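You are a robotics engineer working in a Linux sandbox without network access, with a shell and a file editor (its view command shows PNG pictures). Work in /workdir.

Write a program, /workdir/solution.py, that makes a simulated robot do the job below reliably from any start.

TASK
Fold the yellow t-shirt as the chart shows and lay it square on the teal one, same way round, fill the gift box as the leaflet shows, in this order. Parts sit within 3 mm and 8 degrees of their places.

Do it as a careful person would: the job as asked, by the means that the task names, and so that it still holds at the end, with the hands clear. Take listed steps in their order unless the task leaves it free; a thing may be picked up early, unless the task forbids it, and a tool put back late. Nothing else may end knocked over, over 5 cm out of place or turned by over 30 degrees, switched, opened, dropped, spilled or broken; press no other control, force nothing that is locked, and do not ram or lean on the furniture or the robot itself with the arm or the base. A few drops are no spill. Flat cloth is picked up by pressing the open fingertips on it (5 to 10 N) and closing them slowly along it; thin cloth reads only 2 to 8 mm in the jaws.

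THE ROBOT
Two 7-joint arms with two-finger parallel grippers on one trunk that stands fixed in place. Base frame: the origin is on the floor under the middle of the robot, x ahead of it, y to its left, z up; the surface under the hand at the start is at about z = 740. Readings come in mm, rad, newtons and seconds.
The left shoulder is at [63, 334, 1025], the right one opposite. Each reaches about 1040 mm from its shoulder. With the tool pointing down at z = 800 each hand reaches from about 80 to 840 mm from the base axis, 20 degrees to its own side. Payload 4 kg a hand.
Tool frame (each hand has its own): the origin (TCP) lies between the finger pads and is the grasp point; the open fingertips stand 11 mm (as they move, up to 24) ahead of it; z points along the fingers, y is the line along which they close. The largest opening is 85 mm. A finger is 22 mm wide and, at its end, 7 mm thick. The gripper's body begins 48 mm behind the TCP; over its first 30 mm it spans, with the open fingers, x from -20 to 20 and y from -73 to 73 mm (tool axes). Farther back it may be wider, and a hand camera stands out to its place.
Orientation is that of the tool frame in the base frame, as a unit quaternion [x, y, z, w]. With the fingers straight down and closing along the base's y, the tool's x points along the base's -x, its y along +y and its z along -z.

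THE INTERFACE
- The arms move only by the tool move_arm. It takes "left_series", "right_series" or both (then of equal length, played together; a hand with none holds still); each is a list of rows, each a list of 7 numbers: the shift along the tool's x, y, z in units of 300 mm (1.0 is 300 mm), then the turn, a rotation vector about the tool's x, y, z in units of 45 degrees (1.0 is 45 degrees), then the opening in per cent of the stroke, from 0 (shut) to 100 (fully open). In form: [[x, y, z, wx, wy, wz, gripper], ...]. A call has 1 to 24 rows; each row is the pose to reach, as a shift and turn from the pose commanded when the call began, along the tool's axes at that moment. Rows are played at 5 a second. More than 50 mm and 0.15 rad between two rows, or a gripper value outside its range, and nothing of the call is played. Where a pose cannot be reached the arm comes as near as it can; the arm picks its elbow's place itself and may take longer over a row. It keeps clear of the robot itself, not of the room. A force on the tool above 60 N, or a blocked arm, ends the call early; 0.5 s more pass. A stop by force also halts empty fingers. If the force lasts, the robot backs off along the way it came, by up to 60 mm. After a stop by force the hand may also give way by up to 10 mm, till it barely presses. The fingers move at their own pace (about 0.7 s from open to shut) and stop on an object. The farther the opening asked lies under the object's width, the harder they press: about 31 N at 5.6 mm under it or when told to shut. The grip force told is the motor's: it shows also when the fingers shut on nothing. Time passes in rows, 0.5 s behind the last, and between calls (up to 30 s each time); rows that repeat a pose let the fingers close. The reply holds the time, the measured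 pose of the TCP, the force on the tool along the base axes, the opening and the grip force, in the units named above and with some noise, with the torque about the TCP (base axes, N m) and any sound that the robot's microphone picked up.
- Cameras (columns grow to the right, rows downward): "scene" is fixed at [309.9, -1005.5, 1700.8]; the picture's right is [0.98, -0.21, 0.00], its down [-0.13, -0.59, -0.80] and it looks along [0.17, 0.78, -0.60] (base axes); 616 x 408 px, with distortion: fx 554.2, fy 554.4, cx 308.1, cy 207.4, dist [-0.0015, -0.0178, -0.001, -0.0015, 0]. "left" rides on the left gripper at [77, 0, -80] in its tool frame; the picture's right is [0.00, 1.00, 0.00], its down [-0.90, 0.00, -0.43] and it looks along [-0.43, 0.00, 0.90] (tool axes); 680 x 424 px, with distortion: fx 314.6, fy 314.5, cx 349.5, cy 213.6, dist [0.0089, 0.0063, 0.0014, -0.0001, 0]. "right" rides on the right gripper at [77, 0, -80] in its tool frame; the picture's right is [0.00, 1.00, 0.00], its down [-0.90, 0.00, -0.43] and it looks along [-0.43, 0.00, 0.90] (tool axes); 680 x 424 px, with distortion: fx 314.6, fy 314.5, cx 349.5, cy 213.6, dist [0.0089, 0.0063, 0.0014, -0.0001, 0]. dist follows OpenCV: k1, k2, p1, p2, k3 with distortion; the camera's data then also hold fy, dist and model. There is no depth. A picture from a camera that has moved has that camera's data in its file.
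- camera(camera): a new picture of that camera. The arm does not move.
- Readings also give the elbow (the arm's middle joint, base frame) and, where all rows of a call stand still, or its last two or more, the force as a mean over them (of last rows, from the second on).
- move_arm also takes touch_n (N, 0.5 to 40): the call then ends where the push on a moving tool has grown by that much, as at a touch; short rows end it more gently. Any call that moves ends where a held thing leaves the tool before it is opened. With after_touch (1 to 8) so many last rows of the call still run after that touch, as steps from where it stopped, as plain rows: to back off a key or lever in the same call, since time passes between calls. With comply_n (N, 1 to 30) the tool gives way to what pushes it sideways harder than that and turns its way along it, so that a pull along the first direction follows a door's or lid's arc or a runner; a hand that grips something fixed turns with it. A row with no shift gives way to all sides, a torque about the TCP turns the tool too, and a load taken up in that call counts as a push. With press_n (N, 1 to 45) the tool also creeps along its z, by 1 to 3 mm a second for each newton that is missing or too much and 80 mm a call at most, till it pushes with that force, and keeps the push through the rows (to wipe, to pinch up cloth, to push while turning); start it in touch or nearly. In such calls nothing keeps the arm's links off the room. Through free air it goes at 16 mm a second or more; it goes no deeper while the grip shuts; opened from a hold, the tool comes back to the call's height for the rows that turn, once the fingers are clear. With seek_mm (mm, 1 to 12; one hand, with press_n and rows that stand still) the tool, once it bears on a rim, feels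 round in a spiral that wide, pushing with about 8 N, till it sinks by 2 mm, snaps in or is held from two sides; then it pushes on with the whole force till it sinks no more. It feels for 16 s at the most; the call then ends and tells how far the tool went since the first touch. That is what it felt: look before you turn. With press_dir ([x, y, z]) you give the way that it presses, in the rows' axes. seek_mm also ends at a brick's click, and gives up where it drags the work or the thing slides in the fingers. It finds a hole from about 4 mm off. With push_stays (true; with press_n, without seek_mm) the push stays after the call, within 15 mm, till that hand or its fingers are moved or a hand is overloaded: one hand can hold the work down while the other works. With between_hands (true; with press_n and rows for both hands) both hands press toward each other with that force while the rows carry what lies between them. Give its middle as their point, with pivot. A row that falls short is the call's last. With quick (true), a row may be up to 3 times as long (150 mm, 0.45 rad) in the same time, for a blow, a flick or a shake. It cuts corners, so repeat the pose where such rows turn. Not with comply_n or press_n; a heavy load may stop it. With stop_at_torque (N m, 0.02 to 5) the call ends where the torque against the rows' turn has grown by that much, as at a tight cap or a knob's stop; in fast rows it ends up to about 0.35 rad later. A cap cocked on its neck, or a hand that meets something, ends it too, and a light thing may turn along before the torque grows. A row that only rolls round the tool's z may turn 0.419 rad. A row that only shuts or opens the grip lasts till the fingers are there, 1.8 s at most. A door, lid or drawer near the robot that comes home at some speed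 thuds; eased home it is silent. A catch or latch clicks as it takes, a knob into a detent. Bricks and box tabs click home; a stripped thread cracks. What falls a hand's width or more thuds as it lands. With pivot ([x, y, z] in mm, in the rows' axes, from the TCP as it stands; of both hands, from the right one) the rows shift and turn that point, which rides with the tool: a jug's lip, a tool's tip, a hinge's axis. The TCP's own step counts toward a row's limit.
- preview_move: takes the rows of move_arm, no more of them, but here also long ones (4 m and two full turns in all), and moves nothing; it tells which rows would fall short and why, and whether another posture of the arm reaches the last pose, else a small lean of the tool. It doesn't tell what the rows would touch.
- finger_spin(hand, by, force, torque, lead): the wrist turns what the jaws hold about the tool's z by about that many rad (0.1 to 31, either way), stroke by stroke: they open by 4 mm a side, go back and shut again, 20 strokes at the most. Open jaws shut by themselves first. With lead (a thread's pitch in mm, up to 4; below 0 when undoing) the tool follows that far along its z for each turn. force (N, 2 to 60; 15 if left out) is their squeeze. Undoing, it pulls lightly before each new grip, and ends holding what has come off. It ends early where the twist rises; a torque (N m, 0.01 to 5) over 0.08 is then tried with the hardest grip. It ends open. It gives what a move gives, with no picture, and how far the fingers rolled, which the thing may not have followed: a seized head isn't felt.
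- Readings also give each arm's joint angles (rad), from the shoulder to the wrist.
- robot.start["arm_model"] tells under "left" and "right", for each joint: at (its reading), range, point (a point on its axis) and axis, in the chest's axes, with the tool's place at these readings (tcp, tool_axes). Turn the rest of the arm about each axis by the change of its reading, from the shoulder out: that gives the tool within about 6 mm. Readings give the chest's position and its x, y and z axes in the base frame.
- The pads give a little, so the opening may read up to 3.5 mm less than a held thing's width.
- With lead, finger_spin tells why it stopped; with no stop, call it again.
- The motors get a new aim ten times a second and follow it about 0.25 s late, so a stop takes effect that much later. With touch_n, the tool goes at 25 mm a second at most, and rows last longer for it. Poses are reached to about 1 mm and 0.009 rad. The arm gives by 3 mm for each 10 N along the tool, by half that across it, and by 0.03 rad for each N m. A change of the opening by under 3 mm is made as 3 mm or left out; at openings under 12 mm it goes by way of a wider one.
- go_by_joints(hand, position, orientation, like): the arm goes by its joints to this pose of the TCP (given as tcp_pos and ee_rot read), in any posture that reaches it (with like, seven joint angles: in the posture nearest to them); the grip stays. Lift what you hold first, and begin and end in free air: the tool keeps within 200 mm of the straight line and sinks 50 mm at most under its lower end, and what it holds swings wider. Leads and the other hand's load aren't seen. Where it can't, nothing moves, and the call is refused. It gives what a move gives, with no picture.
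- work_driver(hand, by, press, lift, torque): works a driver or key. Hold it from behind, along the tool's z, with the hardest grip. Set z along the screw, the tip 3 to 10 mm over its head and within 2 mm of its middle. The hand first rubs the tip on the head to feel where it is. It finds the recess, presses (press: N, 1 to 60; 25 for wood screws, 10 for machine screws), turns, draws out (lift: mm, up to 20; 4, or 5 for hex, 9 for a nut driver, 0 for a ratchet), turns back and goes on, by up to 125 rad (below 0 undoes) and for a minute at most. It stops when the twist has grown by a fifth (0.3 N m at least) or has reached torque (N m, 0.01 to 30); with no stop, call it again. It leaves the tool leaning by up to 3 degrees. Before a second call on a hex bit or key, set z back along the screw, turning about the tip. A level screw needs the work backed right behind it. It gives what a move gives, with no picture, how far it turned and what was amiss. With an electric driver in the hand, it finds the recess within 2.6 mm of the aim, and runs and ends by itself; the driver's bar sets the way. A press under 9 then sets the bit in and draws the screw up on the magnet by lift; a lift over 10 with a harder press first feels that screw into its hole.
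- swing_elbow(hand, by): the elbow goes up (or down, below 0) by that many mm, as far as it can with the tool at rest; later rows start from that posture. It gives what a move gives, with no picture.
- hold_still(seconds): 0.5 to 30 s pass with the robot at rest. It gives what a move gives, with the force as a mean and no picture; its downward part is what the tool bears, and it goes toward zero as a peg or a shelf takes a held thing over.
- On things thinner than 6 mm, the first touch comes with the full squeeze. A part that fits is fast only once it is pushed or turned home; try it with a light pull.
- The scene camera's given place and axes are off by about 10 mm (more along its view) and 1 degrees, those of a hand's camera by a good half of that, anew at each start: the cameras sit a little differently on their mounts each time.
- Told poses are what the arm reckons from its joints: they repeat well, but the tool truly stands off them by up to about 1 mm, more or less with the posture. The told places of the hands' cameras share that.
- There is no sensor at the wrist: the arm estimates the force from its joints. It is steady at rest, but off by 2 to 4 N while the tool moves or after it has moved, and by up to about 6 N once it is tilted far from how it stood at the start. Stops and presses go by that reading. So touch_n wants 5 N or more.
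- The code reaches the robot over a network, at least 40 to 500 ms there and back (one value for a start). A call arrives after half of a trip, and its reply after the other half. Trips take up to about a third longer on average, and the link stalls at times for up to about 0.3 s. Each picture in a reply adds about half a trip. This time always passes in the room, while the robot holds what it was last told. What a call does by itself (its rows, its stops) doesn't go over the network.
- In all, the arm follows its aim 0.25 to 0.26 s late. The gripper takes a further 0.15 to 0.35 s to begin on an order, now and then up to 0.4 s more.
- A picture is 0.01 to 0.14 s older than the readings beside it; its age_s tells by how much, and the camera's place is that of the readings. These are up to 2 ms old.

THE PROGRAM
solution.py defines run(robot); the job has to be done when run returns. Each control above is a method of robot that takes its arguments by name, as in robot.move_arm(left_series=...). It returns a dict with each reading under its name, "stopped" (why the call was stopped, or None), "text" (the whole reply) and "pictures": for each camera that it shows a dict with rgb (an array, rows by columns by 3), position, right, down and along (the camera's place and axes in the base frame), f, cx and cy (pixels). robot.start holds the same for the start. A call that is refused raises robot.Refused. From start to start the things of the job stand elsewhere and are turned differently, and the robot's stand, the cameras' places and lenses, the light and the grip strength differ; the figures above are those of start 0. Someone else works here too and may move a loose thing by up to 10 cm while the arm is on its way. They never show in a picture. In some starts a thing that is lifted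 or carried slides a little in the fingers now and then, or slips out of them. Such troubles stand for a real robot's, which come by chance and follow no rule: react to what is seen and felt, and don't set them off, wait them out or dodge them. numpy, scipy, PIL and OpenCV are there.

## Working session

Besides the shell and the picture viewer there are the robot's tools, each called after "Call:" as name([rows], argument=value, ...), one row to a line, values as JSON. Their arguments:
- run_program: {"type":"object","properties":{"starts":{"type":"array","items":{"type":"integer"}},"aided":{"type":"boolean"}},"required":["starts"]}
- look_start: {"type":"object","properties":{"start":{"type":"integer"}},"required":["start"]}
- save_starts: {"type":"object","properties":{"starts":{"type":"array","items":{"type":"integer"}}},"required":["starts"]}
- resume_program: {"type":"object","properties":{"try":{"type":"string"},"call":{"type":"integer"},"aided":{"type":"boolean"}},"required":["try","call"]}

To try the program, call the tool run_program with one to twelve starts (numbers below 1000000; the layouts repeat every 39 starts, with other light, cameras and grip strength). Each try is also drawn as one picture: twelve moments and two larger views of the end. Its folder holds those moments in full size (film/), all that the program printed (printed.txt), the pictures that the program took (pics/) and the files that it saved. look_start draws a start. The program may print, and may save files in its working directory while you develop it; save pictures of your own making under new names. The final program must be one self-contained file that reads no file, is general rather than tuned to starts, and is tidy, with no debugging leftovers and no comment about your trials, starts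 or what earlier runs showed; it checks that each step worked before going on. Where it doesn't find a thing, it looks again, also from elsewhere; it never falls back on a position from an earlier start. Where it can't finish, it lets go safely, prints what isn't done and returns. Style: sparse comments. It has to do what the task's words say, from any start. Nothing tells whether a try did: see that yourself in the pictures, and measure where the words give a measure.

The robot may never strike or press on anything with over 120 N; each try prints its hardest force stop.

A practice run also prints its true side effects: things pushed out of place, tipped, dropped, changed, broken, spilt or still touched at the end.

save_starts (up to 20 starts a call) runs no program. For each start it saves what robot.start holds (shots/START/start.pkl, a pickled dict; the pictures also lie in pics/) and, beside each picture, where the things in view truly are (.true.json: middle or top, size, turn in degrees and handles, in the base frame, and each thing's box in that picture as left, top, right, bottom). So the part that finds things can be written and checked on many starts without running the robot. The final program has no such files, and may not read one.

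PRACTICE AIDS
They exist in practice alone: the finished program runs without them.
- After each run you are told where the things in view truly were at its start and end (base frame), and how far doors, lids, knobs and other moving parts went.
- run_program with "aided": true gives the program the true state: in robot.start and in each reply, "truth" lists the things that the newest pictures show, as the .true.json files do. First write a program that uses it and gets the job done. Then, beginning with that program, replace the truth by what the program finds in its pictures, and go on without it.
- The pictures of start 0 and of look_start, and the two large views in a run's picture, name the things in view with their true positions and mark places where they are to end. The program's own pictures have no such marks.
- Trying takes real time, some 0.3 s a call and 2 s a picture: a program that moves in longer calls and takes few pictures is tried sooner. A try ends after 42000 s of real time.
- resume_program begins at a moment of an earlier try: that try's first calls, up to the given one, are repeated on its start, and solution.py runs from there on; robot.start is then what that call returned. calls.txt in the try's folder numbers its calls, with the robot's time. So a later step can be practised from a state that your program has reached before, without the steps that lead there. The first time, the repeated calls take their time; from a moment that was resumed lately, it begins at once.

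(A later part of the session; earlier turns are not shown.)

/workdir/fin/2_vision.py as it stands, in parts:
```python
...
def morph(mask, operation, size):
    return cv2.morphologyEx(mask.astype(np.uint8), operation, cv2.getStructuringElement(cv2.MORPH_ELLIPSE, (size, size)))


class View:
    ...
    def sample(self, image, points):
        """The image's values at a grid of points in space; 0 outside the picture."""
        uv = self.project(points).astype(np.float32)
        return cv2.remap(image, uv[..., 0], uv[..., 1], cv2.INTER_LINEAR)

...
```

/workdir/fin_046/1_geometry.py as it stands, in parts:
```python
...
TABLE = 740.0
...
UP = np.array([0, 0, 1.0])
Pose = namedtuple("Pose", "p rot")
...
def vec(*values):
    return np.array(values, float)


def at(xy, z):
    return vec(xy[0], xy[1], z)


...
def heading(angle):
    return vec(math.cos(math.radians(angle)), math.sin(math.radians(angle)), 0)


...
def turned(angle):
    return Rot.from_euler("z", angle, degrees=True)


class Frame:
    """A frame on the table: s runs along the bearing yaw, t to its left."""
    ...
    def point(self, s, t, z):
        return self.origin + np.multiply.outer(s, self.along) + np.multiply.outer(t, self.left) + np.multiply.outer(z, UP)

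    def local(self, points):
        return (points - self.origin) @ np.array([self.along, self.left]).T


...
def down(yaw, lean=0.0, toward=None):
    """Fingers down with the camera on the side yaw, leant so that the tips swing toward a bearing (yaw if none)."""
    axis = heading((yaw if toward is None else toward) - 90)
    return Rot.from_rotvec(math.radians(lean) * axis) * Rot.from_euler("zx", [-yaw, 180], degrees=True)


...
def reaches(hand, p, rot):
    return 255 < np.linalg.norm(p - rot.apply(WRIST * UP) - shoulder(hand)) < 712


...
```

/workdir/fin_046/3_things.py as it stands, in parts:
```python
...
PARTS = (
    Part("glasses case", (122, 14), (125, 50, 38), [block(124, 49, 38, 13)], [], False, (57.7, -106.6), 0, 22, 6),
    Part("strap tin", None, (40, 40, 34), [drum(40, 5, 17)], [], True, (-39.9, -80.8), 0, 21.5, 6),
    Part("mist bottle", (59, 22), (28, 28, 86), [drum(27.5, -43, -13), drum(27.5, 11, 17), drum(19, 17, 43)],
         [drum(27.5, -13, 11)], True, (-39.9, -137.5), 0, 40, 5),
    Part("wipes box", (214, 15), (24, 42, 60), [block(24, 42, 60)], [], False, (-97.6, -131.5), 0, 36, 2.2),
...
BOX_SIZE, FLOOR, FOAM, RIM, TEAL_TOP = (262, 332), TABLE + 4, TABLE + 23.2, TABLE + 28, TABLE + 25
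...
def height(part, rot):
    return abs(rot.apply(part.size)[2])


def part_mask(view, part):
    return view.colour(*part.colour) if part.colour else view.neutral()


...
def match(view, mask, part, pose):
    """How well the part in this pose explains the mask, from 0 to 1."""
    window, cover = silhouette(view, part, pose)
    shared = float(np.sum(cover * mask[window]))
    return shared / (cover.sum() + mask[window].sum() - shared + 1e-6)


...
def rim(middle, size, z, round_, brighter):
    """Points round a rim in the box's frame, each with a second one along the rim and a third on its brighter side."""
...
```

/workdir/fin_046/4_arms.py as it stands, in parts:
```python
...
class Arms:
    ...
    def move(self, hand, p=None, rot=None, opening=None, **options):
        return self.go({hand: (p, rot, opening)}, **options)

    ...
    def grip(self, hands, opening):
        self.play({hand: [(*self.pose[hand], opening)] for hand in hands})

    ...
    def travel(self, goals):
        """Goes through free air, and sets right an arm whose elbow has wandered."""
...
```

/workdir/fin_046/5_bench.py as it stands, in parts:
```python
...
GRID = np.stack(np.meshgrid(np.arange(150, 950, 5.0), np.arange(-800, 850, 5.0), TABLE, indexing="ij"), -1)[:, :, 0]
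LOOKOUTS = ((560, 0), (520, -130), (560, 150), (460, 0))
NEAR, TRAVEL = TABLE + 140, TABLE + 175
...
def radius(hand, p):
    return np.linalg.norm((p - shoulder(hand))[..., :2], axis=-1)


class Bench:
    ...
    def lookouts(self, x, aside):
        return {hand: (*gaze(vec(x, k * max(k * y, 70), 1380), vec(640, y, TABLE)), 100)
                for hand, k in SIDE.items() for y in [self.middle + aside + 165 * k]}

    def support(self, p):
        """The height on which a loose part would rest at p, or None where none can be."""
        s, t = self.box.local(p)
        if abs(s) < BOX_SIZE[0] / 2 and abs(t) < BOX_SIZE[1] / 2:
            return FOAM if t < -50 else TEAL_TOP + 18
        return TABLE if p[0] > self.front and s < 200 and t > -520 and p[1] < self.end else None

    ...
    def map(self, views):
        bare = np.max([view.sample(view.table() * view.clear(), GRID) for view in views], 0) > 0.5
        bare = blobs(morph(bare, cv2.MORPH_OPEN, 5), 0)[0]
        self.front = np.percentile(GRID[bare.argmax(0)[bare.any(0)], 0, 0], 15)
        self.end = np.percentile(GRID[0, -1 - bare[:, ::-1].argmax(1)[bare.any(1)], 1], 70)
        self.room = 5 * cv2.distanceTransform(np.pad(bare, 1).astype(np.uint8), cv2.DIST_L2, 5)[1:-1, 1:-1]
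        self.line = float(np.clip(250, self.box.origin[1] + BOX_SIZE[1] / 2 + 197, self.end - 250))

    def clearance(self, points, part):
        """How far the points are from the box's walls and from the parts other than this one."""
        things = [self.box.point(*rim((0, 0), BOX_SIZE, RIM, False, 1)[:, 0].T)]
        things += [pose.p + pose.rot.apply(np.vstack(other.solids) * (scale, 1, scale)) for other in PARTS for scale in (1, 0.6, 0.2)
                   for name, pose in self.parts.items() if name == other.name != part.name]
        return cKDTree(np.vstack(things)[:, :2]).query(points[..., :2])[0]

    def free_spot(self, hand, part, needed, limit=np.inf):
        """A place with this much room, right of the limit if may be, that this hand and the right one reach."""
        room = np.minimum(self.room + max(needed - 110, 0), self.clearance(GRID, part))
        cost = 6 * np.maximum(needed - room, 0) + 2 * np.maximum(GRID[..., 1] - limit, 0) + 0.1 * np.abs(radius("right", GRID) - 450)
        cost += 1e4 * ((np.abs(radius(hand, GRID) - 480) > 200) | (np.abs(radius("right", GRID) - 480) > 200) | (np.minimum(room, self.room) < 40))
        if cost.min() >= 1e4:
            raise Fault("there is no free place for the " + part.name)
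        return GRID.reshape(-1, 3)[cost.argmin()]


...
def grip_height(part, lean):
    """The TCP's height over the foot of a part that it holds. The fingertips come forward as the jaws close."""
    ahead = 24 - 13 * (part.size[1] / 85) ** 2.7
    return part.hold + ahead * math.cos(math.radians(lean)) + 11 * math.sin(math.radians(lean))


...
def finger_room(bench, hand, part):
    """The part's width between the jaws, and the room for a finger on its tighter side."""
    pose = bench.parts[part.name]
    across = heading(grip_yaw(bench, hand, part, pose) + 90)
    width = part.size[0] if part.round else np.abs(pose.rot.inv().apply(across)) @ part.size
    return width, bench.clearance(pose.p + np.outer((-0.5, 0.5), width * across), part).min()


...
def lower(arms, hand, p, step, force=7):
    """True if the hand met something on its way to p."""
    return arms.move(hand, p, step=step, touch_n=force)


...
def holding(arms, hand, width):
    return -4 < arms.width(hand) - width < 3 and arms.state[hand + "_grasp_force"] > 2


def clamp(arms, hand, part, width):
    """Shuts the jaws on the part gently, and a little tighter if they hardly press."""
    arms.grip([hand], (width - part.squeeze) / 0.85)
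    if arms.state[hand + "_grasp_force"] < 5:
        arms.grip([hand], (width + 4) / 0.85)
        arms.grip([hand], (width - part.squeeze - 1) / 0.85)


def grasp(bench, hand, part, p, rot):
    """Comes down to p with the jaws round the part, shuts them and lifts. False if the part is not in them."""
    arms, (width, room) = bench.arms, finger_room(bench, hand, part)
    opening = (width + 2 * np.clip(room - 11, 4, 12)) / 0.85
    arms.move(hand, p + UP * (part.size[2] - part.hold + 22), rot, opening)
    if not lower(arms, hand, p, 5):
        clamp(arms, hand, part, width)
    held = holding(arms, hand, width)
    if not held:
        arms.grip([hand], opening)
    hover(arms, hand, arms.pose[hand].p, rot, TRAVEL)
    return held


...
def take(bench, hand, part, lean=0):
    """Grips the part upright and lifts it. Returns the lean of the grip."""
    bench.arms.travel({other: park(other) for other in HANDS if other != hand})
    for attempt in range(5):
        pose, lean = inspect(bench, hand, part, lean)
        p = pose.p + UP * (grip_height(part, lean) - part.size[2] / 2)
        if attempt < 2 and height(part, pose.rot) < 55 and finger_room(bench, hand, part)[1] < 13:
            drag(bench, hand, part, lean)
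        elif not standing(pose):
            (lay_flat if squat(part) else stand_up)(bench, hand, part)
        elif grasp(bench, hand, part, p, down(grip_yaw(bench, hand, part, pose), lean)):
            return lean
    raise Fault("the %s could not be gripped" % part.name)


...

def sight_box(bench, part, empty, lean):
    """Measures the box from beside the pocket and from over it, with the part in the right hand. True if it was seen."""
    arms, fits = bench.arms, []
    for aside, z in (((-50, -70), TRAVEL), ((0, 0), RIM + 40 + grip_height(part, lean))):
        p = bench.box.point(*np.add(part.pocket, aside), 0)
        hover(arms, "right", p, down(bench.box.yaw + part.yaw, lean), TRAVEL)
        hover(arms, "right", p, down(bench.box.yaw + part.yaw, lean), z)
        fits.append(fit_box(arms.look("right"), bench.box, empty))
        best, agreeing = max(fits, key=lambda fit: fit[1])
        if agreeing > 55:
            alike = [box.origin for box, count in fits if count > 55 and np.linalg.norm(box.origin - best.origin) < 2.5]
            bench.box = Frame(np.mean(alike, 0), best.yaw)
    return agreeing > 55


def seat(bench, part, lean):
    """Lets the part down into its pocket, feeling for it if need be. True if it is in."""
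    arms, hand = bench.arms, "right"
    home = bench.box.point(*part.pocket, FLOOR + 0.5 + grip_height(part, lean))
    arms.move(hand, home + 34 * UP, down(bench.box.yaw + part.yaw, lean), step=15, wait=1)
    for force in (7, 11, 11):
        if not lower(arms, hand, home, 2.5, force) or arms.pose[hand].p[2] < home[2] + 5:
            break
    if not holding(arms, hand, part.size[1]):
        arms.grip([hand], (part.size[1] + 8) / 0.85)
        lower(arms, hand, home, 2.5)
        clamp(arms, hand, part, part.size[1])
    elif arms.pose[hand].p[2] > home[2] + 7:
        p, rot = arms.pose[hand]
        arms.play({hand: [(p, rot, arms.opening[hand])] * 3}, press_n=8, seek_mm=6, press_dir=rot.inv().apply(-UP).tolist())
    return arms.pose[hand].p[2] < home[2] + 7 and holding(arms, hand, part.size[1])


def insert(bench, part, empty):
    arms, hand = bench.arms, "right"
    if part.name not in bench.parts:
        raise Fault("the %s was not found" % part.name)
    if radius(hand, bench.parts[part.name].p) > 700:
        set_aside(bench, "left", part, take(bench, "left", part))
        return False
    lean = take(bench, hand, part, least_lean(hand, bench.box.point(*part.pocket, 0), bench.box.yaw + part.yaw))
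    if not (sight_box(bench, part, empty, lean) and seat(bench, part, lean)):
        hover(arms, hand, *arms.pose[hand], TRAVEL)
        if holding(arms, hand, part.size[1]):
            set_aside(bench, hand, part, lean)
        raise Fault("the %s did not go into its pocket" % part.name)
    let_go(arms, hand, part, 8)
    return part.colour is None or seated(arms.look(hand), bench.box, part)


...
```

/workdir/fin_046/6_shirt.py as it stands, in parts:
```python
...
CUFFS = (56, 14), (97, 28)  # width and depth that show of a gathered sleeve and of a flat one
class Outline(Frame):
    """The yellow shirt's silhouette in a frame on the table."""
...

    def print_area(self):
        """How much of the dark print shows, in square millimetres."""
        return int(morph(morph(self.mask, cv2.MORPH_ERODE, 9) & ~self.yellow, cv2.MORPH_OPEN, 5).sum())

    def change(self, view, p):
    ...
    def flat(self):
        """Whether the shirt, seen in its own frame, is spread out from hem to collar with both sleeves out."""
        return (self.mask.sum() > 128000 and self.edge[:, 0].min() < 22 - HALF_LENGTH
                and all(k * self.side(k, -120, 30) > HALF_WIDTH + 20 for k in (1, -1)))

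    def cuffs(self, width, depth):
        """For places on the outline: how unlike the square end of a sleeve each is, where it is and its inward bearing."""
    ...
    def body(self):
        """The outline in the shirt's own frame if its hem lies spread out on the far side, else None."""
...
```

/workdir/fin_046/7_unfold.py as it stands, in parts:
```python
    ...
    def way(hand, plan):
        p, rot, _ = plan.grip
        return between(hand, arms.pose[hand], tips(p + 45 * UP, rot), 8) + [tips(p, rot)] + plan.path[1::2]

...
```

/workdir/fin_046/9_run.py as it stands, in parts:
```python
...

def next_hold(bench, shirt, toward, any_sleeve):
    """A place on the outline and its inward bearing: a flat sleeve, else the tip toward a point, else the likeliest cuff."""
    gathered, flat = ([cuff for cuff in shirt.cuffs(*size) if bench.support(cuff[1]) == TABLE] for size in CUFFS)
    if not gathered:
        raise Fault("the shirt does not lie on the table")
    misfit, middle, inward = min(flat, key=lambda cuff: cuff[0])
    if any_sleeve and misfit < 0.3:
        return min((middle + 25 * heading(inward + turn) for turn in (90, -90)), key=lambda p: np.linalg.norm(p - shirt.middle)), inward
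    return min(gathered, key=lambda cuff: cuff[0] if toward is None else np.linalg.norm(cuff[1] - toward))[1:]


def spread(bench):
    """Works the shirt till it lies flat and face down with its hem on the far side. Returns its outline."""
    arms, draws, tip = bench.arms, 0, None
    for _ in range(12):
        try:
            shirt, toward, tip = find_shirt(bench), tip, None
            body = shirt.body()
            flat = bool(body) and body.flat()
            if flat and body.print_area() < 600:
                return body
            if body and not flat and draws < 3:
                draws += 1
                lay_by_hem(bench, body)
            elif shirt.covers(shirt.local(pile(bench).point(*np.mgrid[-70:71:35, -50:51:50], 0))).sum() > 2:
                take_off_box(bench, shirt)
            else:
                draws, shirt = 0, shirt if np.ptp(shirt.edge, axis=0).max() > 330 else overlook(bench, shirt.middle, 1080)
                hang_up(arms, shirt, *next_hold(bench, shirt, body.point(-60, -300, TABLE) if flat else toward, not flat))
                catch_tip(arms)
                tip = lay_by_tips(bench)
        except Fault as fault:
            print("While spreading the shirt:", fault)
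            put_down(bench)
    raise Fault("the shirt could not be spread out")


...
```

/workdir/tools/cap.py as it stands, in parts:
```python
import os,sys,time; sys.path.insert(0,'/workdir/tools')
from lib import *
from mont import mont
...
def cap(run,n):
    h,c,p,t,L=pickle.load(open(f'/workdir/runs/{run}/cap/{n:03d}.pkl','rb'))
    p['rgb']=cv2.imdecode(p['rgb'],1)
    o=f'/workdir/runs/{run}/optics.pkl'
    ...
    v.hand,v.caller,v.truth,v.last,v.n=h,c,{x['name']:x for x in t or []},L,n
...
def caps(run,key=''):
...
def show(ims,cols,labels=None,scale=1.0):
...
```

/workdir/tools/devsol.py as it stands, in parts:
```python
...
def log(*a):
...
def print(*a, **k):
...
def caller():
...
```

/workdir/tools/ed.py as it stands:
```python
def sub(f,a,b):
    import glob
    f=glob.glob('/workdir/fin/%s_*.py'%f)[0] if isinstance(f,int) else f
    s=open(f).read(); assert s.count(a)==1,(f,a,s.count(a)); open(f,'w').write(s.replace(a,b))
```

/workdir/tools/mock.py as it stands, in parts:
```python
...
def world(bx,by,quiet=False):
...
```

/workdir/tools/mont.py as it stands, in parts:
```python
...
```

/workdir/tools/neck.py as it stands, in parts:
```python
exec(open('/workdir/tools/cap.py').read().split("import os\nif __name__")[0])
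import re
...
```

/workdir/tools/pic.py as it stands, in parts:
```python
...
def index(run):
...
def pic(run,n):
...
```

View /workdir/view/a.png

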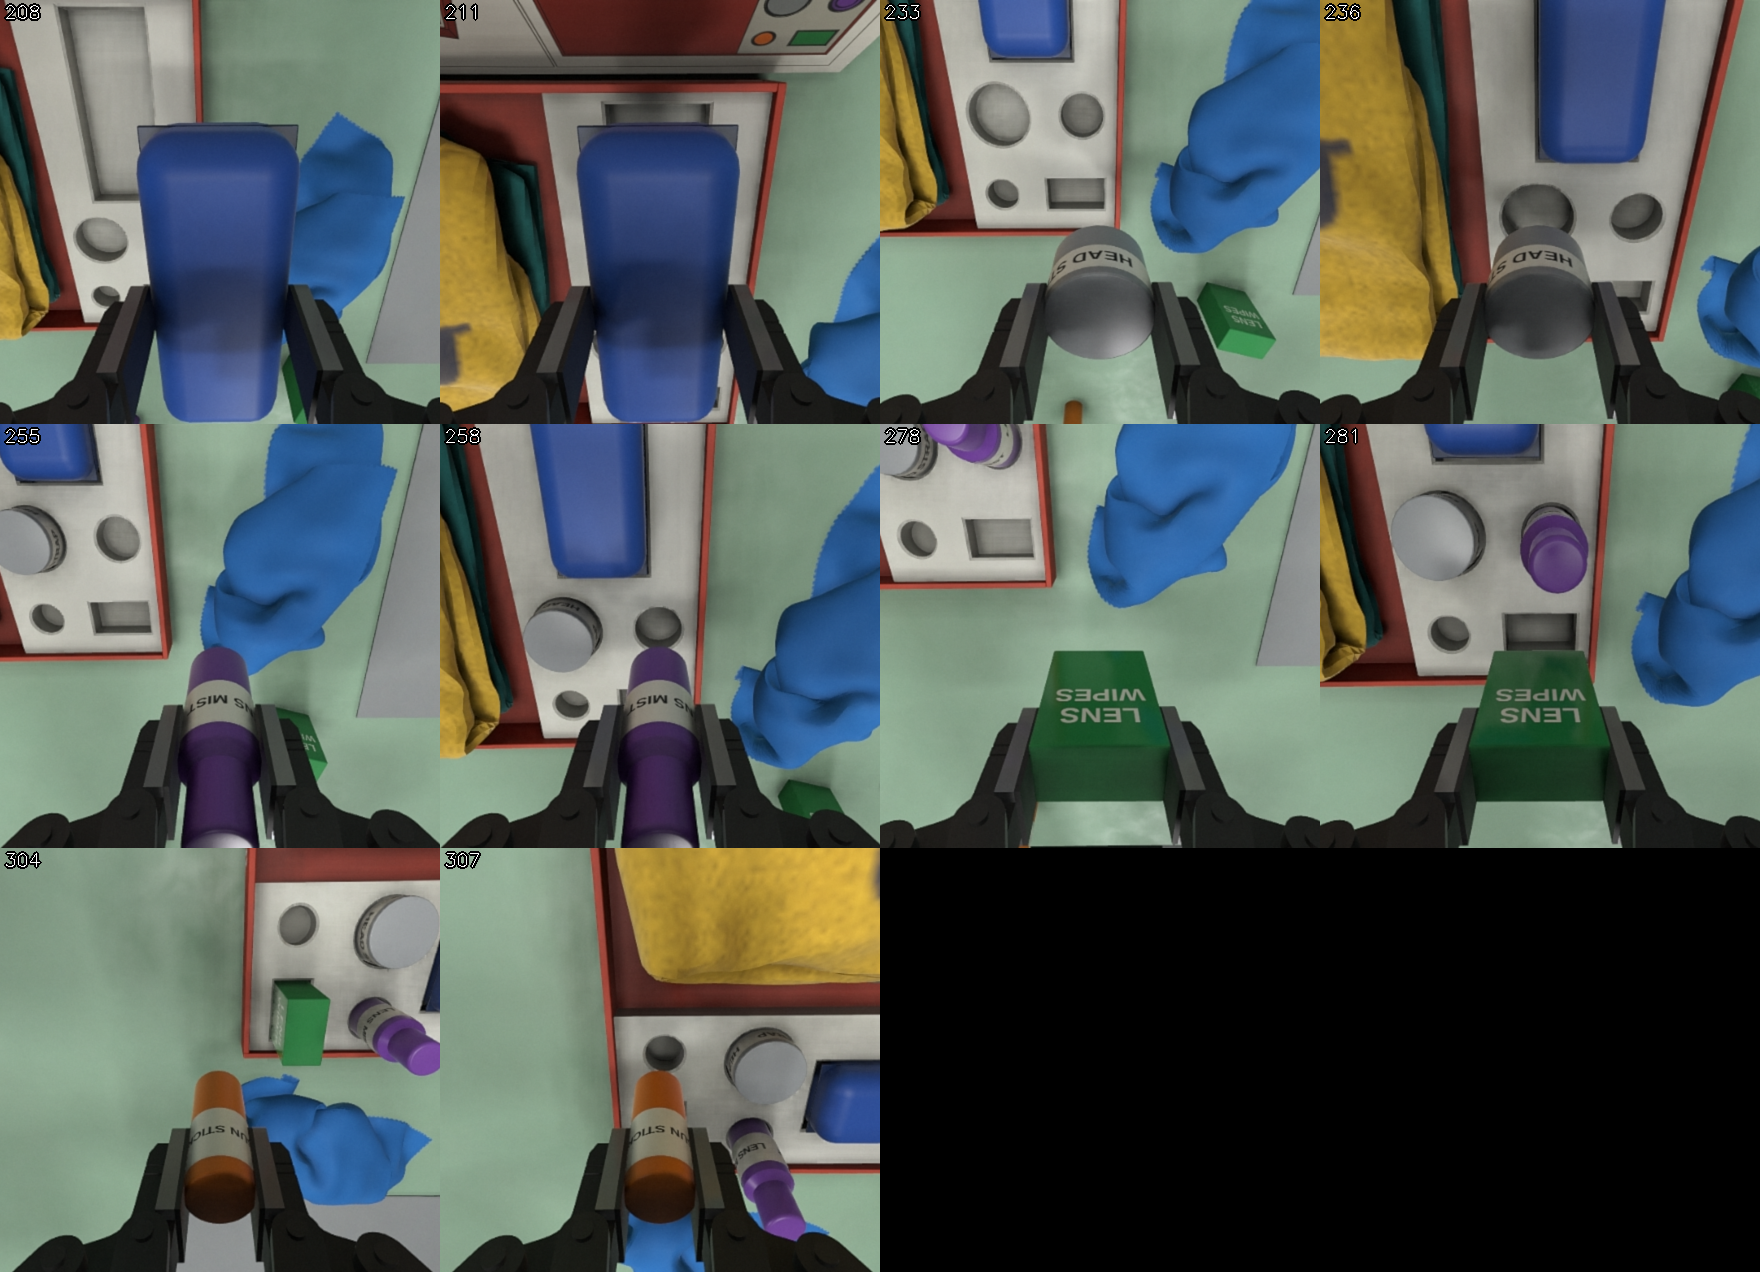

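```bash
cd /workdir && cat > /tmp/h3.py <<'E'
exec(open('/workdir/tools/cap.py').read().split("import os\nif __name")[0])
import re
for f in sorted(glob.glob('/workdir/runs/0[34]*/log.txt')):
    L=open(f).read()
    if 'sight_box' not in L: continue
    run=f.split('/')[-2]; out=[]
    for v in caps(run,'insert:'):
        if not v.caller.startswith('insert'): continue
        head=L[:L.index('\n%d t'%v.n)]
        x,y,yaw=map(float,re.findall(r'fit_box \[(\S+), (\S+), 0.0\] (\S+) (?:\d\d\d|[6-9]\d)',head)[-1]); box=Frame((x,y),yaw)
        name=re.findall(r'find_part (\w+ \w+)',head)[-1]; part=[p for p in PARTS if p.name==name][0]
        def matching(foot):
            middle = foot + part.size[2] / 2
            shape = part._replace(solids=[np.maximum(solid, (-np.inf, -np.inf, FOAM - middle)) for solid in part.solids])
            return match(v, part_mask(v, part), shape, Pose(box.point(*part.pocket, middle), turned(box.yaw)))
        out.append(name[-4:]+' '+' '.join('%2d'%(100*matching(FLOOR+d)) for d in (-5,0,5,10,19)))
    print(run,' | '.join(out))
E
python3 /tmp/h3.py; python3 - <<'E'
import json
s=json.load(open('/workdir/tools/starts.json')); k=list(s)[0] if isinstance(s,dict) else 0; print(type(s),len(s)); print(json.dumps(s[k])[:1500])
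E
```

```text
030_start0 case 91 95 96 92 85 | ttle 74 82 76 63 44 |  box 60 65 59 55 47 | tick 69 83 74 58 35
030_start12 case 93 96 95 91 84 | ttle 72 83 78 65 45 |  box 53 60 60 55 47 | tick 64 79 80 63 39
033_start29 case 88 92 95 94 88 | ttle 74 83 78 64 44 |  box 55 61 60 55 47 | tick 68 83 75 58 35
033_start41 case 92 95 95 92 85 | ttle 71 82 80 65 44 |  box 56 62 61 56 48 | tick 67 86 76 58 34
033_start46 case 91 95 95 91 84 | ttle 67 79 82 68 46 |  box 61 63 58 54 46 | tick 57 73 81 65 39
033_start48 case 89 92 92 89 82 | ttle 68 80 80 67 45 |  box 53 60 60 55 47 | tick 68 87 74 55 32
033_start62 case 91 94 94 90 83 | ttle 72 83 77 63 43 |  box 60 66 61 56 47 | tick 67 85 78 60 35
033_start74 case 90 94 95 92 85 | ttle 74 83 76 63 43 |  box 57 64 61 56 48 | tick 67 84 75 58 34
034_start44 case 88 89 90 90 82 | ttle 70 81 80 67 46 |  box 55 62 61 56 47 | tick 62 78 80 62 37
034_start54 case 92 96 94 90 83 | ttle 76 87 77 63 43 |  box 54 61 60 55 47 | tick 67 84 79 60 36
034_start61 case 88 91 91 88 81 | ttle 74 84 78 64 44 |  box 55 61 60 55 47 | tick 64 81 84 65 39
034_start63 case 87 88 89 89 84 | ttle 72 83 79 65 44 |  box 52 59 59 54 46 | tick 65 78 73 57 34
034_start67 case 88 89 90 89 83 | ttle 72 82 81 68 48 |  box 59 66 61 56 48 | tick 61 78 88 69 43
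037_start68 case 91 90 88 84 78 | ttle 84 69 56 45 31 |  box 69 63 58 53 45 | tick 77 62 48 36 21
042_start112 case 88 89 90 90 83 | ttle 72 83 79 64 44 |  box 53 60 61 56 48 | tick 60 78 85 65 39
042_start79 case 91 94 94 91 84 | ttle 75 85 77 63 43 |  box 59 65 60 55 47 | tick 68 85 76 58 35
042_start81 case 90 94 94 90 82 | ttle 77 86 75 61 41 |  box 57 64 60 54 46
042_start88 case 87 89 90 87 81 | ttle 69 79 79 66 45 |  box 56 62 60 55 47 | tick 71 88 73 56 33
042_start91 case 90 93 93 90 83 | ttle 73 83 76 62 42 |  box 56 63 61 56 48 | tick 66 86 78 59 35
042_start94 case 90 94 94 91 84 | ttle 73 82 76 63 42 |  box 57 64 61 56 47 | tick 59 77 86 67 39
<class 'dict'> 39
{"key": [531.7, 310.8, 1034.7, 441.6, -127.3, 1051.2], "box": [720.0, -130.0]}
```

```bash
cd /workdir && for r in 033_start29 034_start54; do grep -n -m1 -A14 "move seat" runs/$r/log.txt | cut -c1-260; done; python3 - <<'E'
exec(open('/workdir/tools/cap.py').read().split("import os\nif __name")[0])
for run in ('033_start29','034_start54','033_start46','034_start63'):
    for v in caps(run,'insert:')[:4]:
        t=v.truth.get('small glasses case'); print(run,v.n,v.caller,t and (t['centre'],t['tilt'],t['foot_top_z']))
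E
```

```text
855:582 t1191 r2919 move seat:838<insert:860 | r [782.6, -136.4, 823.1] F[-1, 0, 0] w49.9 g20 e1203
856-583 t1194 r2927 move lower:709<seat:840 | r [783.5, -136.4, 805.2] F[-2, -1, 1] w49.9 g20 e1198 !! stopped in row 11 (right hand): the force on the tool changed by as much as was asked; the commanded pose now lies on the row's line, as far along as the too
857-584 t1197 r2931 move lower:709<seat:840 | r [781.8, -136.6, 798.8] F[-1, -2, 1] w49.9 g21 e1197 !! stopped in row 7 (right hand): the force on the tool changed by as much as was asked; the commanded pose now lies on the row's line, as far along as the tool
858-585 t1199 r2941 move lower:709<seat:840 | r [783.4, -136.5, 798.9] F[-2, -2, 2] w49.9 g20 e1193 !! stopped in row 4 (right hand): the force on the tool changed by as much as was asked; the commanded pose now lies on the row's line, as far along as the tool
859-586 t1201 r2943 move let_go:745<insert:865 | r [783.4, -136.6, 798.9] F[-2, -2, 1] w58.2 g0 e1193
860-587 t1202 r2943 move let_go:747<insert:865 | r [776.7, -136.2, 826.0] F[-2, -2, 0] w58.2 g0 e1212
861-588 t1204 r2944 move hover:704<let_go:748 | r [776.6, -136.9, 879.5] F[0, -1, 0] w58.2 g0 e1228
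862-589 t1204 r2945 came insert:866<fill_box:875 right
863-    seated True
864-590 t1206 r2946 move rise:557<survey:631 | r [777.2, -136.7, 914.2] F[-1, -1, -1] w58.2 g0 e1232
865-591 t1209 r2948 move travel:572<survey:634 | l [520.5, 185.3, 1276.6] F[-2, 0, 0] w84.8 g0 e1436 | r [520.8, -144.2, 1277.2] F[0, -1, 1] w85.1 g0 e1432
866-592 t1209 r2949 came survey:635<fill_box:874 left
867-593 t1209 r2950 came survey:635<fill_box:874 right
868-    find_box [722.3, -29.7, 0.0] 0.42
869-    find_part strap tin [497.1, -229.8, 757.0] err [2.1, -3.8, 0.0] True 0.87
290:196 t332 r2247 move seat:854<insert:876 | r [727.9, -137.3, 822.1] F[0, 0, -1] w50.0 g20 e1214
291-197 t334 r2252 move lower:715<seat:856 | r [727.6, -137.1, 802.6] F[0, 0, -2] w50.0 g20 e1209 !! stopped in row 11 (right hand): the force on the tool changed by as much as was asked; the commanded pose now lies on the row's line, as far along as the tool 
292-198 t336 r2259 move lower:715<seat:856 | r [727.0, -136.6, 795.6] F[2, -1, 0] w50.0 g20 e1205 !! stopped in row 6 (right hand): the force on the tool changed by as much as was asked; the commanded pose now lies on the row's line, as far along as the tool g
293-199 t338 r2261 move lower:715<seat:856 | r [728.5, -136.7, 791.6] F[2, 0, 4] w50.0 g21 e1201
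294-200 t339 r2263 move let_go:759<insert:881 | r [728.1, -136.7, 791.3] F[1, -2, 0] w58.5 g0 e1200
295-201 t340 r2263 move let_go:761<insert:881 | r [725.7, -138.1, 815.8] F[-2, 0, -1] w58.5 g0 e1213
296-202 t342 r2264 move hover:710<let_go:762 | r [726.1, -137.7, 879.4] F[0, 0, -2] w58.5 g0 e1231
297-203 t342 r2265 came insert:882<fill_box:891 right
298-    seated True
299-204 t342 r2265 move rise:563<survey:637 | r [726.2, -137.6, 914.0] F[1, -2, 0] w58.5 g0 e1235
300-205 t345 r2267 move travel:578<survey:640 | l [520.0, 183.6, 1276.3] F[-1, 0, 1] w85.3 g0 e1437 | r [521.8, -146.4, 1276.8] F[1, -1, 0] w85.3 g0 e1432
301-206 t345 r2267 came survey:641<fill_box:890 left
302-207 t345 r2268 came survey:641<fill_box:890 right
303-    find_box [670.3, -30.0, 0.0] 0.09
304-    find_part strap tin [664.9, 51.5, 800.0] err [340.9, 94.5, 43.0] True 0.78
033_start29 578 sight_box:828<insert:860 ([728.0, -206.0, 889.0], 0, [870.0, 908.0])
033_start29 581 sight_box:828<insert:860 ([778.0, -137.0, 826.0], 0, [807.0, 846.0])
033_start29 589 insert:866<fill_box:875 ([784.0, -137.0, 773.0], 8, [746.0, 800.0])
033_start29 603 sight_box:828<insert:860 ([784.0, -137.0, 773.0], 8, [746.0, 800.0])
034_start54 192 sight_box:842<insert:876 ([678.0, -208.0, 891.0], 0, [872.0, 910.0])
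034_start54 195 sight_box:842<insert:876 ([729.0, -138.0, 827.0], 0, [808.0, 846.0])
034_start54 203 insert:882<fill_box:891 ([730.0, -137.0, 765.0], 0, [746.0, 784.0])
034_start54 217 sight_box:842<insert:876 ([730.0, -137.0, 765.0], 0, [746.0, 784.0])
033_start46 208 sight_box:828<insert:860 ([680.0, -356.0, 885.0], 0, [866.0, 905.0])
033_start46 211 sight_box:828<insert:860 ([729.0, -287.0, 822.0], 1, [802.0, 841.0])
033_start46 219 insert:866<fill_box:875 ([730.0, -287.0, 765.0], 0, [746.0, 784.0])
033_start46 233 sight_box:828<insert:860 ([730.0, -287.0, 765.0], 0, [746.0, 784.0])
034_start63 193 sight_box:842<insert:876 ([776.0, -357.0, 884.0], 2, [862.0, 905.0])
034_start63 196 sight_box:842<insert:876 ([828.0, -288.0, 822.0], 2, [801.0, 843.0])
034_start63 203 insert:882<fill_box:891 ([827.0, -287.0, 765.0], 0, [746.0, 784.0])
034_start63 217 sight_box:842<insert:876 ([827.0, -287.0, 765.0], 0, [746.0, 784.0])
```

```bash
cd /workdir && python3 - <<'E'
exec(open('/workdir/tools/ed.py').read())
sub(5,'LOOKOUTS = ((560, 0), (520, -130), (560, 150), (460, 0))','LOOKOUTS = ((560, 0), (520, -130), (560, 150), (460, 0), (480, -290))')
sub(5,'s < 200 and t > -520 and','s < 200 and t > -700 and')
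sub(5,'''        things = [self.box.point(*rim((0, 0), BOX_SIZE, RIM, False, 1)[:, 0].T)]
        things += [pose.p + pose.rot.apply(np.vstack(other.solids) * (scale, 1, scale)) for other in PARTS for scale in (1, 0.6, 0.2)
                   for name, pose in self.parts.items() if name == other.name != part.name]
        return cKDTree(np.vstack(things)[:, :2]).query(points[..., :2])[0]
''','''        beyond = np.abs(self.box.local(points)) - np.divide(BOX_SIZE, 2)
        walls = np.linalg.norm(np.maximum(beyond, 0), axis=-1) - np.minimum(beyond.max(-1), 0)
        things = [pose.p + pose.rot.apply(np.vstack(other.solids) * (scale, 1, scale)) for other in PARTS for scale in (1, 0.6, 0.2)
                  for name, pose in self.parts.items() if name == other.name != part.name]
        return np.min([walls] + [cKDTree(thing[:, :2]).query(points[..., :2])[0] for thing in things], 0)
''')
sub(5,'''        cost += 1e4 * ((np.abs(radius(hand''','''        cost += 4 * np.maximum(-460 - self.box.local(GRID)[..., 1], 0)
        cost += 1e4 * ((np.abs(radius(hand''')
sub(5,'np.clip(room - 11, 4, 12)','np.clip(room - 18, 4, 12)')
sub(5,'''    for attempt in range(5):
        pose, lean = inspect''','''    for needed in (20, 20, 0, 35, 0, 35, 0):
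        pose, lean = inspect''')
sub(5,'if attempt < 2 and height(part, pose.rot) < 55 and finger_room(bench, hand, part)[1] < 13:','if height(part, pose.rot) < 55 and finger_room(bench, hand, part)[1] < needed:')
s=open('fin/5_bench.py').read()
a,b=s.index('def seat('),s.index('def insert(')
s=s[:a]+'''def sink(arms, hand, home):
    """Lowers a part to its home, pushing harder if it catches on the rim. True if it went all the way."""
    lower(arms, hand, home, 2.5)
    caught = arms.pose[hand].p[2]
    return caught < home[2] + 7.5 or any(not lower(arms, hand, at(home, caught - 15), 2.5, 11) or arms.pose[hand].p[2] < caught - 8.5
                                         for _ in range(2))


def seat(bench, part, lean):
    """Lets the part down into its pocket, trying ahead and behind in case it has slid in the fingers. True if it is in."""
    arms, hand, yaw, width = bench.arms, "right", bench.box.yaw + part.yaw, part.size[1]
    for offset in (0, -2, 2, -4.5, 4.5, -7, 7):
        home = bench.box.point(*part.pocket, FLOOR + 0.5 + grip_height(part, lean)) + offset * heading(yaw)
        arms.move(hand, home + 34 * UP, down(yaw, lean), step=15, wait=1)
        sunk = sink(arms, hand, home)
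        if not holding(arms, hand, width):
            arms.grip([hand], (width + 8) / 0.85)
            lower(arms, hand, home, 2.5)
            clamp(arms, hand, part, width)
            return arms.pose[hand].p[2] < home[2] + 7 and holding(arms, hand, width)
        if sunk:
            return True
        arms.move(hand, home + 34 * UP, step=15)
    return False


'''+s[b:]
open('fin/5_bench.py','w').write(s)
sub(9,'def next_hold(bench, shirt, toward, any_sleeve):','def next_hold(bench, shirt, toward):')
E
grep -n "any_sleeve" -B3 -A3 fin/9_run.py; cat tools/ov2.py | head -40; cat tools/pic.py
```

```text
30-    if not gathered:
31-        raise Fault("the shirt does not lie on the table")
32-    misfit, middle, inward = min(flat, key=lambda cuff: cuff[0])
33:    if any_sleeve and misfit < 0.3:
34-        return min((middle + 25 * heading(inward + turn) for turn in (90, -90)), key=lambda p: np.linalg.norm(p - shirt.middle)), inward
35-    return min(gathered, key=lambda cuff: cuff[0] if toward is None else np.linalg.norm(cuff[1] - toward))[1:]
36-
exec(open('/workdir/tools/pic.py').read().split("\nif __name__")[0])
ims=[];lab=[]
for run in sys.argv[1:]:
    I=index(run); ns=list(I)
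    for i,n in enumerate(ns[:-1]):
        if I[n][1]!='left' or I[ns[i+1]][1]!='left' or i<5: continue
        p=json.load(open(I[n][0][:-4]+'.json'))
        if not 1365<p['position'][2]<1375: continue
        v=pic(run,n); w=pic(run,ns[i+1]); f=Frame((v.eye[0]-10,v.eye[1]),0); S,T=np.mgrid[300:-300:-2.4,330:-330:-2.4]
        im=v.sample(v.rgb,f.point(S,T,745)).copy()
        if w.tcp[2]<850:
            s,t=f.local(w.tcp); cv2.circle(im,(int((330-t)/2.4),int((300-s)/2.4)),4,(255,0,0),1)
        if w.tcp[2]>1200: break
        if w.tcp[2]>900:
            f=Frame(w.on_plane([w.K[:2,2]-(0,55)],745)[0],0); im=w.sample(w.rgb,f.point(S/2,T/2,745)).copy(); s,t=f.local(pic(run,ns[i+2]).tcp); cv2.circle(im,(int((330-2*t)/2.4),int((300-2*s)/2.4)),4,(255,0,0),1)
        ims.append(im); lab.append(run.split('start')[1]+' %d'%n)
show(ims,8,lab,0.75)
exec(open('/workdir/tools/cap.py').read().split("import os\nif __name__")[0])
import json,functools
def rawpic(f):
    p=json.load(open(f[:-4]+'.json')); p['rgb']=cv2.imread(f)[:,:,::-1].copy(); return p
@functools.lru_cache(None)
def index(run):
    fs=sorted((f for f in glob.glob(f'/workdir/runs/{run}/pics/*.png') if not os.path.basename(f).startswith('000')),key=lambda f:int(os.path.basename(f).split('_')[0]))
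    calls=[l.split() for l in open(f'/workdir/runs/{run}/calls.txt') if 'camera' in l]
    return {int(c[0]):(f,f.split('_')[-1][:-4],float(c[1])) for c,f in zip(calls,fs)}
@functools.lru_cache(None)
def optics(run):
    o={}
    for h in HANDS:
        t=[rawpic(f'/workdir/runs/{run}/pics/000_{h}.png')]+[rawpic(f) for f,hh,_ in list(index(run).values())[:4] if hh==h]
        o[h]=mount_error(t),colour_cast(View(t[-1]))
    pickle.dump(o,open(f'/workdir/runs/{run}/optics.pkl','wb')) if os.access(f'/workdir/runs/{run}',os.W_OK) else None
    os.makedirs('/workdir/data/optics',exist_ok=True); pickle.dump(o,open(f'/workdir/data/optics/{run}.pkl','wb'))
    return o
def pic(run,n):
    f,h,t=index(run)[n]; v=View(rawpic(f),*optics(run)[h]); v.hand,v.n,v.t=h,n,t
    R=v.told_axes.T@CAMERA_AXES; v.rot=Rot.from_matrix(R); v.tcp=v.told_eye-v.rot.apply(CAMERA_AT); return v
def label(v):
    y,s=posture(v.hand,v.tcp,v.rot); return '%d %s t%d %s y%d l%d'%(v.n,v.hand[0],v.t,v.tcp.round().astype(int).tolist(),y,round(math.degrees(np.linalg.norm(s))))
if __name__=='__main__' and len(sys.argv)>3:
    run,cols,scale=sys.argv[1],int(sys.argv[2]),float(sys.argv[3]); ns=[]
    for a in sys.argv[4:]:
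        lo,hi=(a.split('-')*2)[:2]; ns+=[n for n in index(run) if int(lo)<=n<=int(hi)]
    vs=[pic(run,n) for n in ns]
    if scale: show([v.rgb for v in vs],cols,[label(v) for v in vs],scale)
    else: print(' | '.join(label(v) for v in vs))
```

```bash
cd /workdir && rm -f view/a.png; python3 tools/ov2.py 046_start1022 046_start1035 046_start1018 046_start1020 046_start1025 046_start1028 046_start1032 046_start1033 046_start1034
```

```text
(no output)
```

View /workdir/view/a.png

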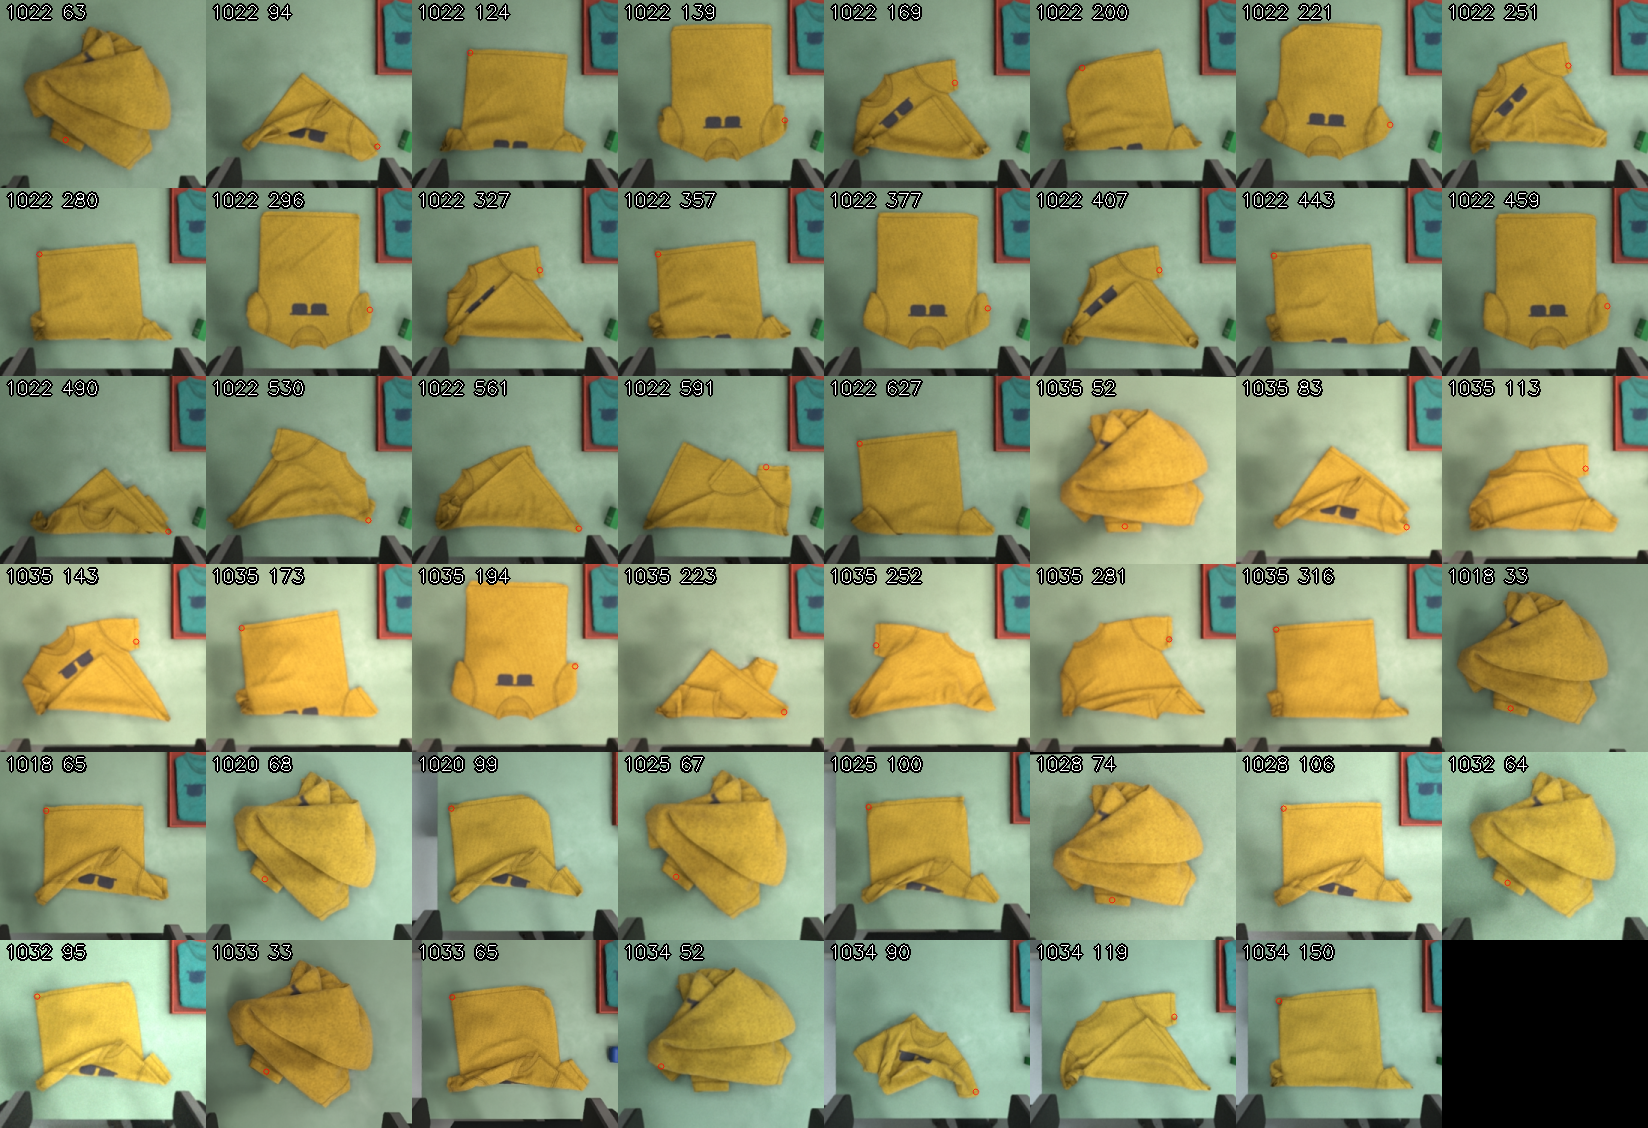

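```bash
cd /workdir && python3 - <<'E'
exec(open('/workdir/tools/ed.py').read())
sub(9,'''    if any_sleeve and misfit < 0.3:
        return min((middle + 25 * heading(inward + turn) for turn in (90, -90)), key=lambda p: np.linalg.norm(p - shirt.middle)), inward
''','''    if misfit < 0.3:
        # The corner by which the shirt hangs decides which of its faces comes to lie on top.
        return middle + 27 * heading(inward + (-90 if shirt.shows_print() else 90)), inward
''')
sub(9,'if flat and body.print_area() < 600:','if flat and not body.shows_print():')
sub(9,'body.point(-60, -300, TABLE) if flat else toward, not flat))','body.point(-170, 300, TABLE) if flat else toward))')
sub(9,'for _ in range(12):','for _ in range(16):')
sub(6,'''    def print_area(self):
        """How much of the dark print shows, in square millimetres."""
        return int(morph(morph(self.mask, cv2.MORPH_ERODE, 9) & ~self.yellow, cv2.MORPH_OPEN, 5).sum())
''','''    def shows_print(self):
        return morph(morph(self.mask, cv2.MORPH_ERODE, 9) & ~self.yellow, cv2.MORPH_OPEN, 5).sum() > 600
''')
E
rm -f view/a.png; cat > /tmp/h4.py <<'E'
exec(open('/workdir/tools/pic.py').read().split("\nif __name__")[0])
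class B: support=staticmethod(lambda p:TABLE)
ims=[];lab=[]
for run,ns in (('046_start1022',(94,139,169,221,251,296,327,377,407,459,490,530,561,591)),('046_start1035',(83,113,143,194,223,252,281)),('046_start1034',(90,119))):
    for n in ns:
        v=pic(run,n); o=Outline(v,(v.eye[0]+20,v.eye[1]),0); b=o.body(); flat=bool(b) and b.flat()
        p,inw=next_hold(B,o,b.point(-170,300,TABLE) if flat else vec(v.eye[0]-200,v.eye[1]-270,TABLE))
        f=Frame((v.eye[0]-10,v.eye[1]),0); S,T=np.mgrid[300:-300:-2.4,330:-330:-2.4]
        im=v.sample(v.rgb,f.point(S,T,745)).copy(); s,t=f.local(p); cv2.circle(im,(int((330-t)/2.4),int((300-s)/2.4)),4,(255,0,0),1)
        ims.append(im); lab.append('%d m%.2f p%d'%(n,min(c[0] for c in o.cuffs(*CUFFS[1])),morph(morph(o.mask, cv2.MORPH_ERODE, 9) & ~o.yellow, cv2.MORPH_OPEN, 5).sum()))
show(ims,8,lab,0.75)
E
python3 /tmp/h4.py
cat > /tmp/h5.py <<'E'
exec(open('/workdir/tools/mock.py').read())
for bx,by in ((670,-380),(670,-30),(770,-280),(770,-80)):
    m,arms,b=world(bx,by,True); b.middle=by+50
    for x,a in LOOKOUTS+LOOKOUTS[:1]:
        print(bx,by,x,a,[reaches(h,*g[:2]) for h,g in b.lookouts(x,a).items()]); arms.travel(b.lookouts(x,a))
E
python3 /tmp/h5.py
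```

```text
670 -380 560 0 [np.True_, np.True_]
670 -380 520 -130 [np.True_, np.True_]
670 -380 560 150 [np.True_, np.True_]
670 -380 460 0 [np.True_, np.True_]
670 -380 480 -290 [np.True_, np.False_]
  REACH travel right [ 453.2 -785.  1272.2] 729
  REACH travel right [ 453.2 -785.  1272.2] 729
670 -380 560 0 [np.True_, np.True_]
670 -30 560 0 [np.True_, np.True_]
670 -30 520 -130 [np.True_, np.True_]
670 -30 560 150 [np.True_, np.True_]
670 -30 460 0 [np.True_, np.True_]
670 -30 480 -290 [np.True_, np.True_]
670 -30 560 0 [np.True_, np.True_]
770 -280 560 0 [np.True_, np.True_]
770 -280 520 -130 [np.True_, np.True_]
770 -280 560 150 [np.True_, np.True_]
770 -280 460 0 [np.True_, np.True_]
770 -280 480 -290 [np.True_, np.True_]
770 -280 560 0 [np.True_, np.True_]
770 -80 560 0 [np.True_, np.True_]
770 -80 520 -130 [np.True_, np.True_]
770 -80 560 150 [np.True_, np.True_]
770 -80 460 0 [np.True_, np.True_]
770 -80 480 -290 [np.True_, np.True_]
770 -80 560 0 [np.True_, np.True_]
```

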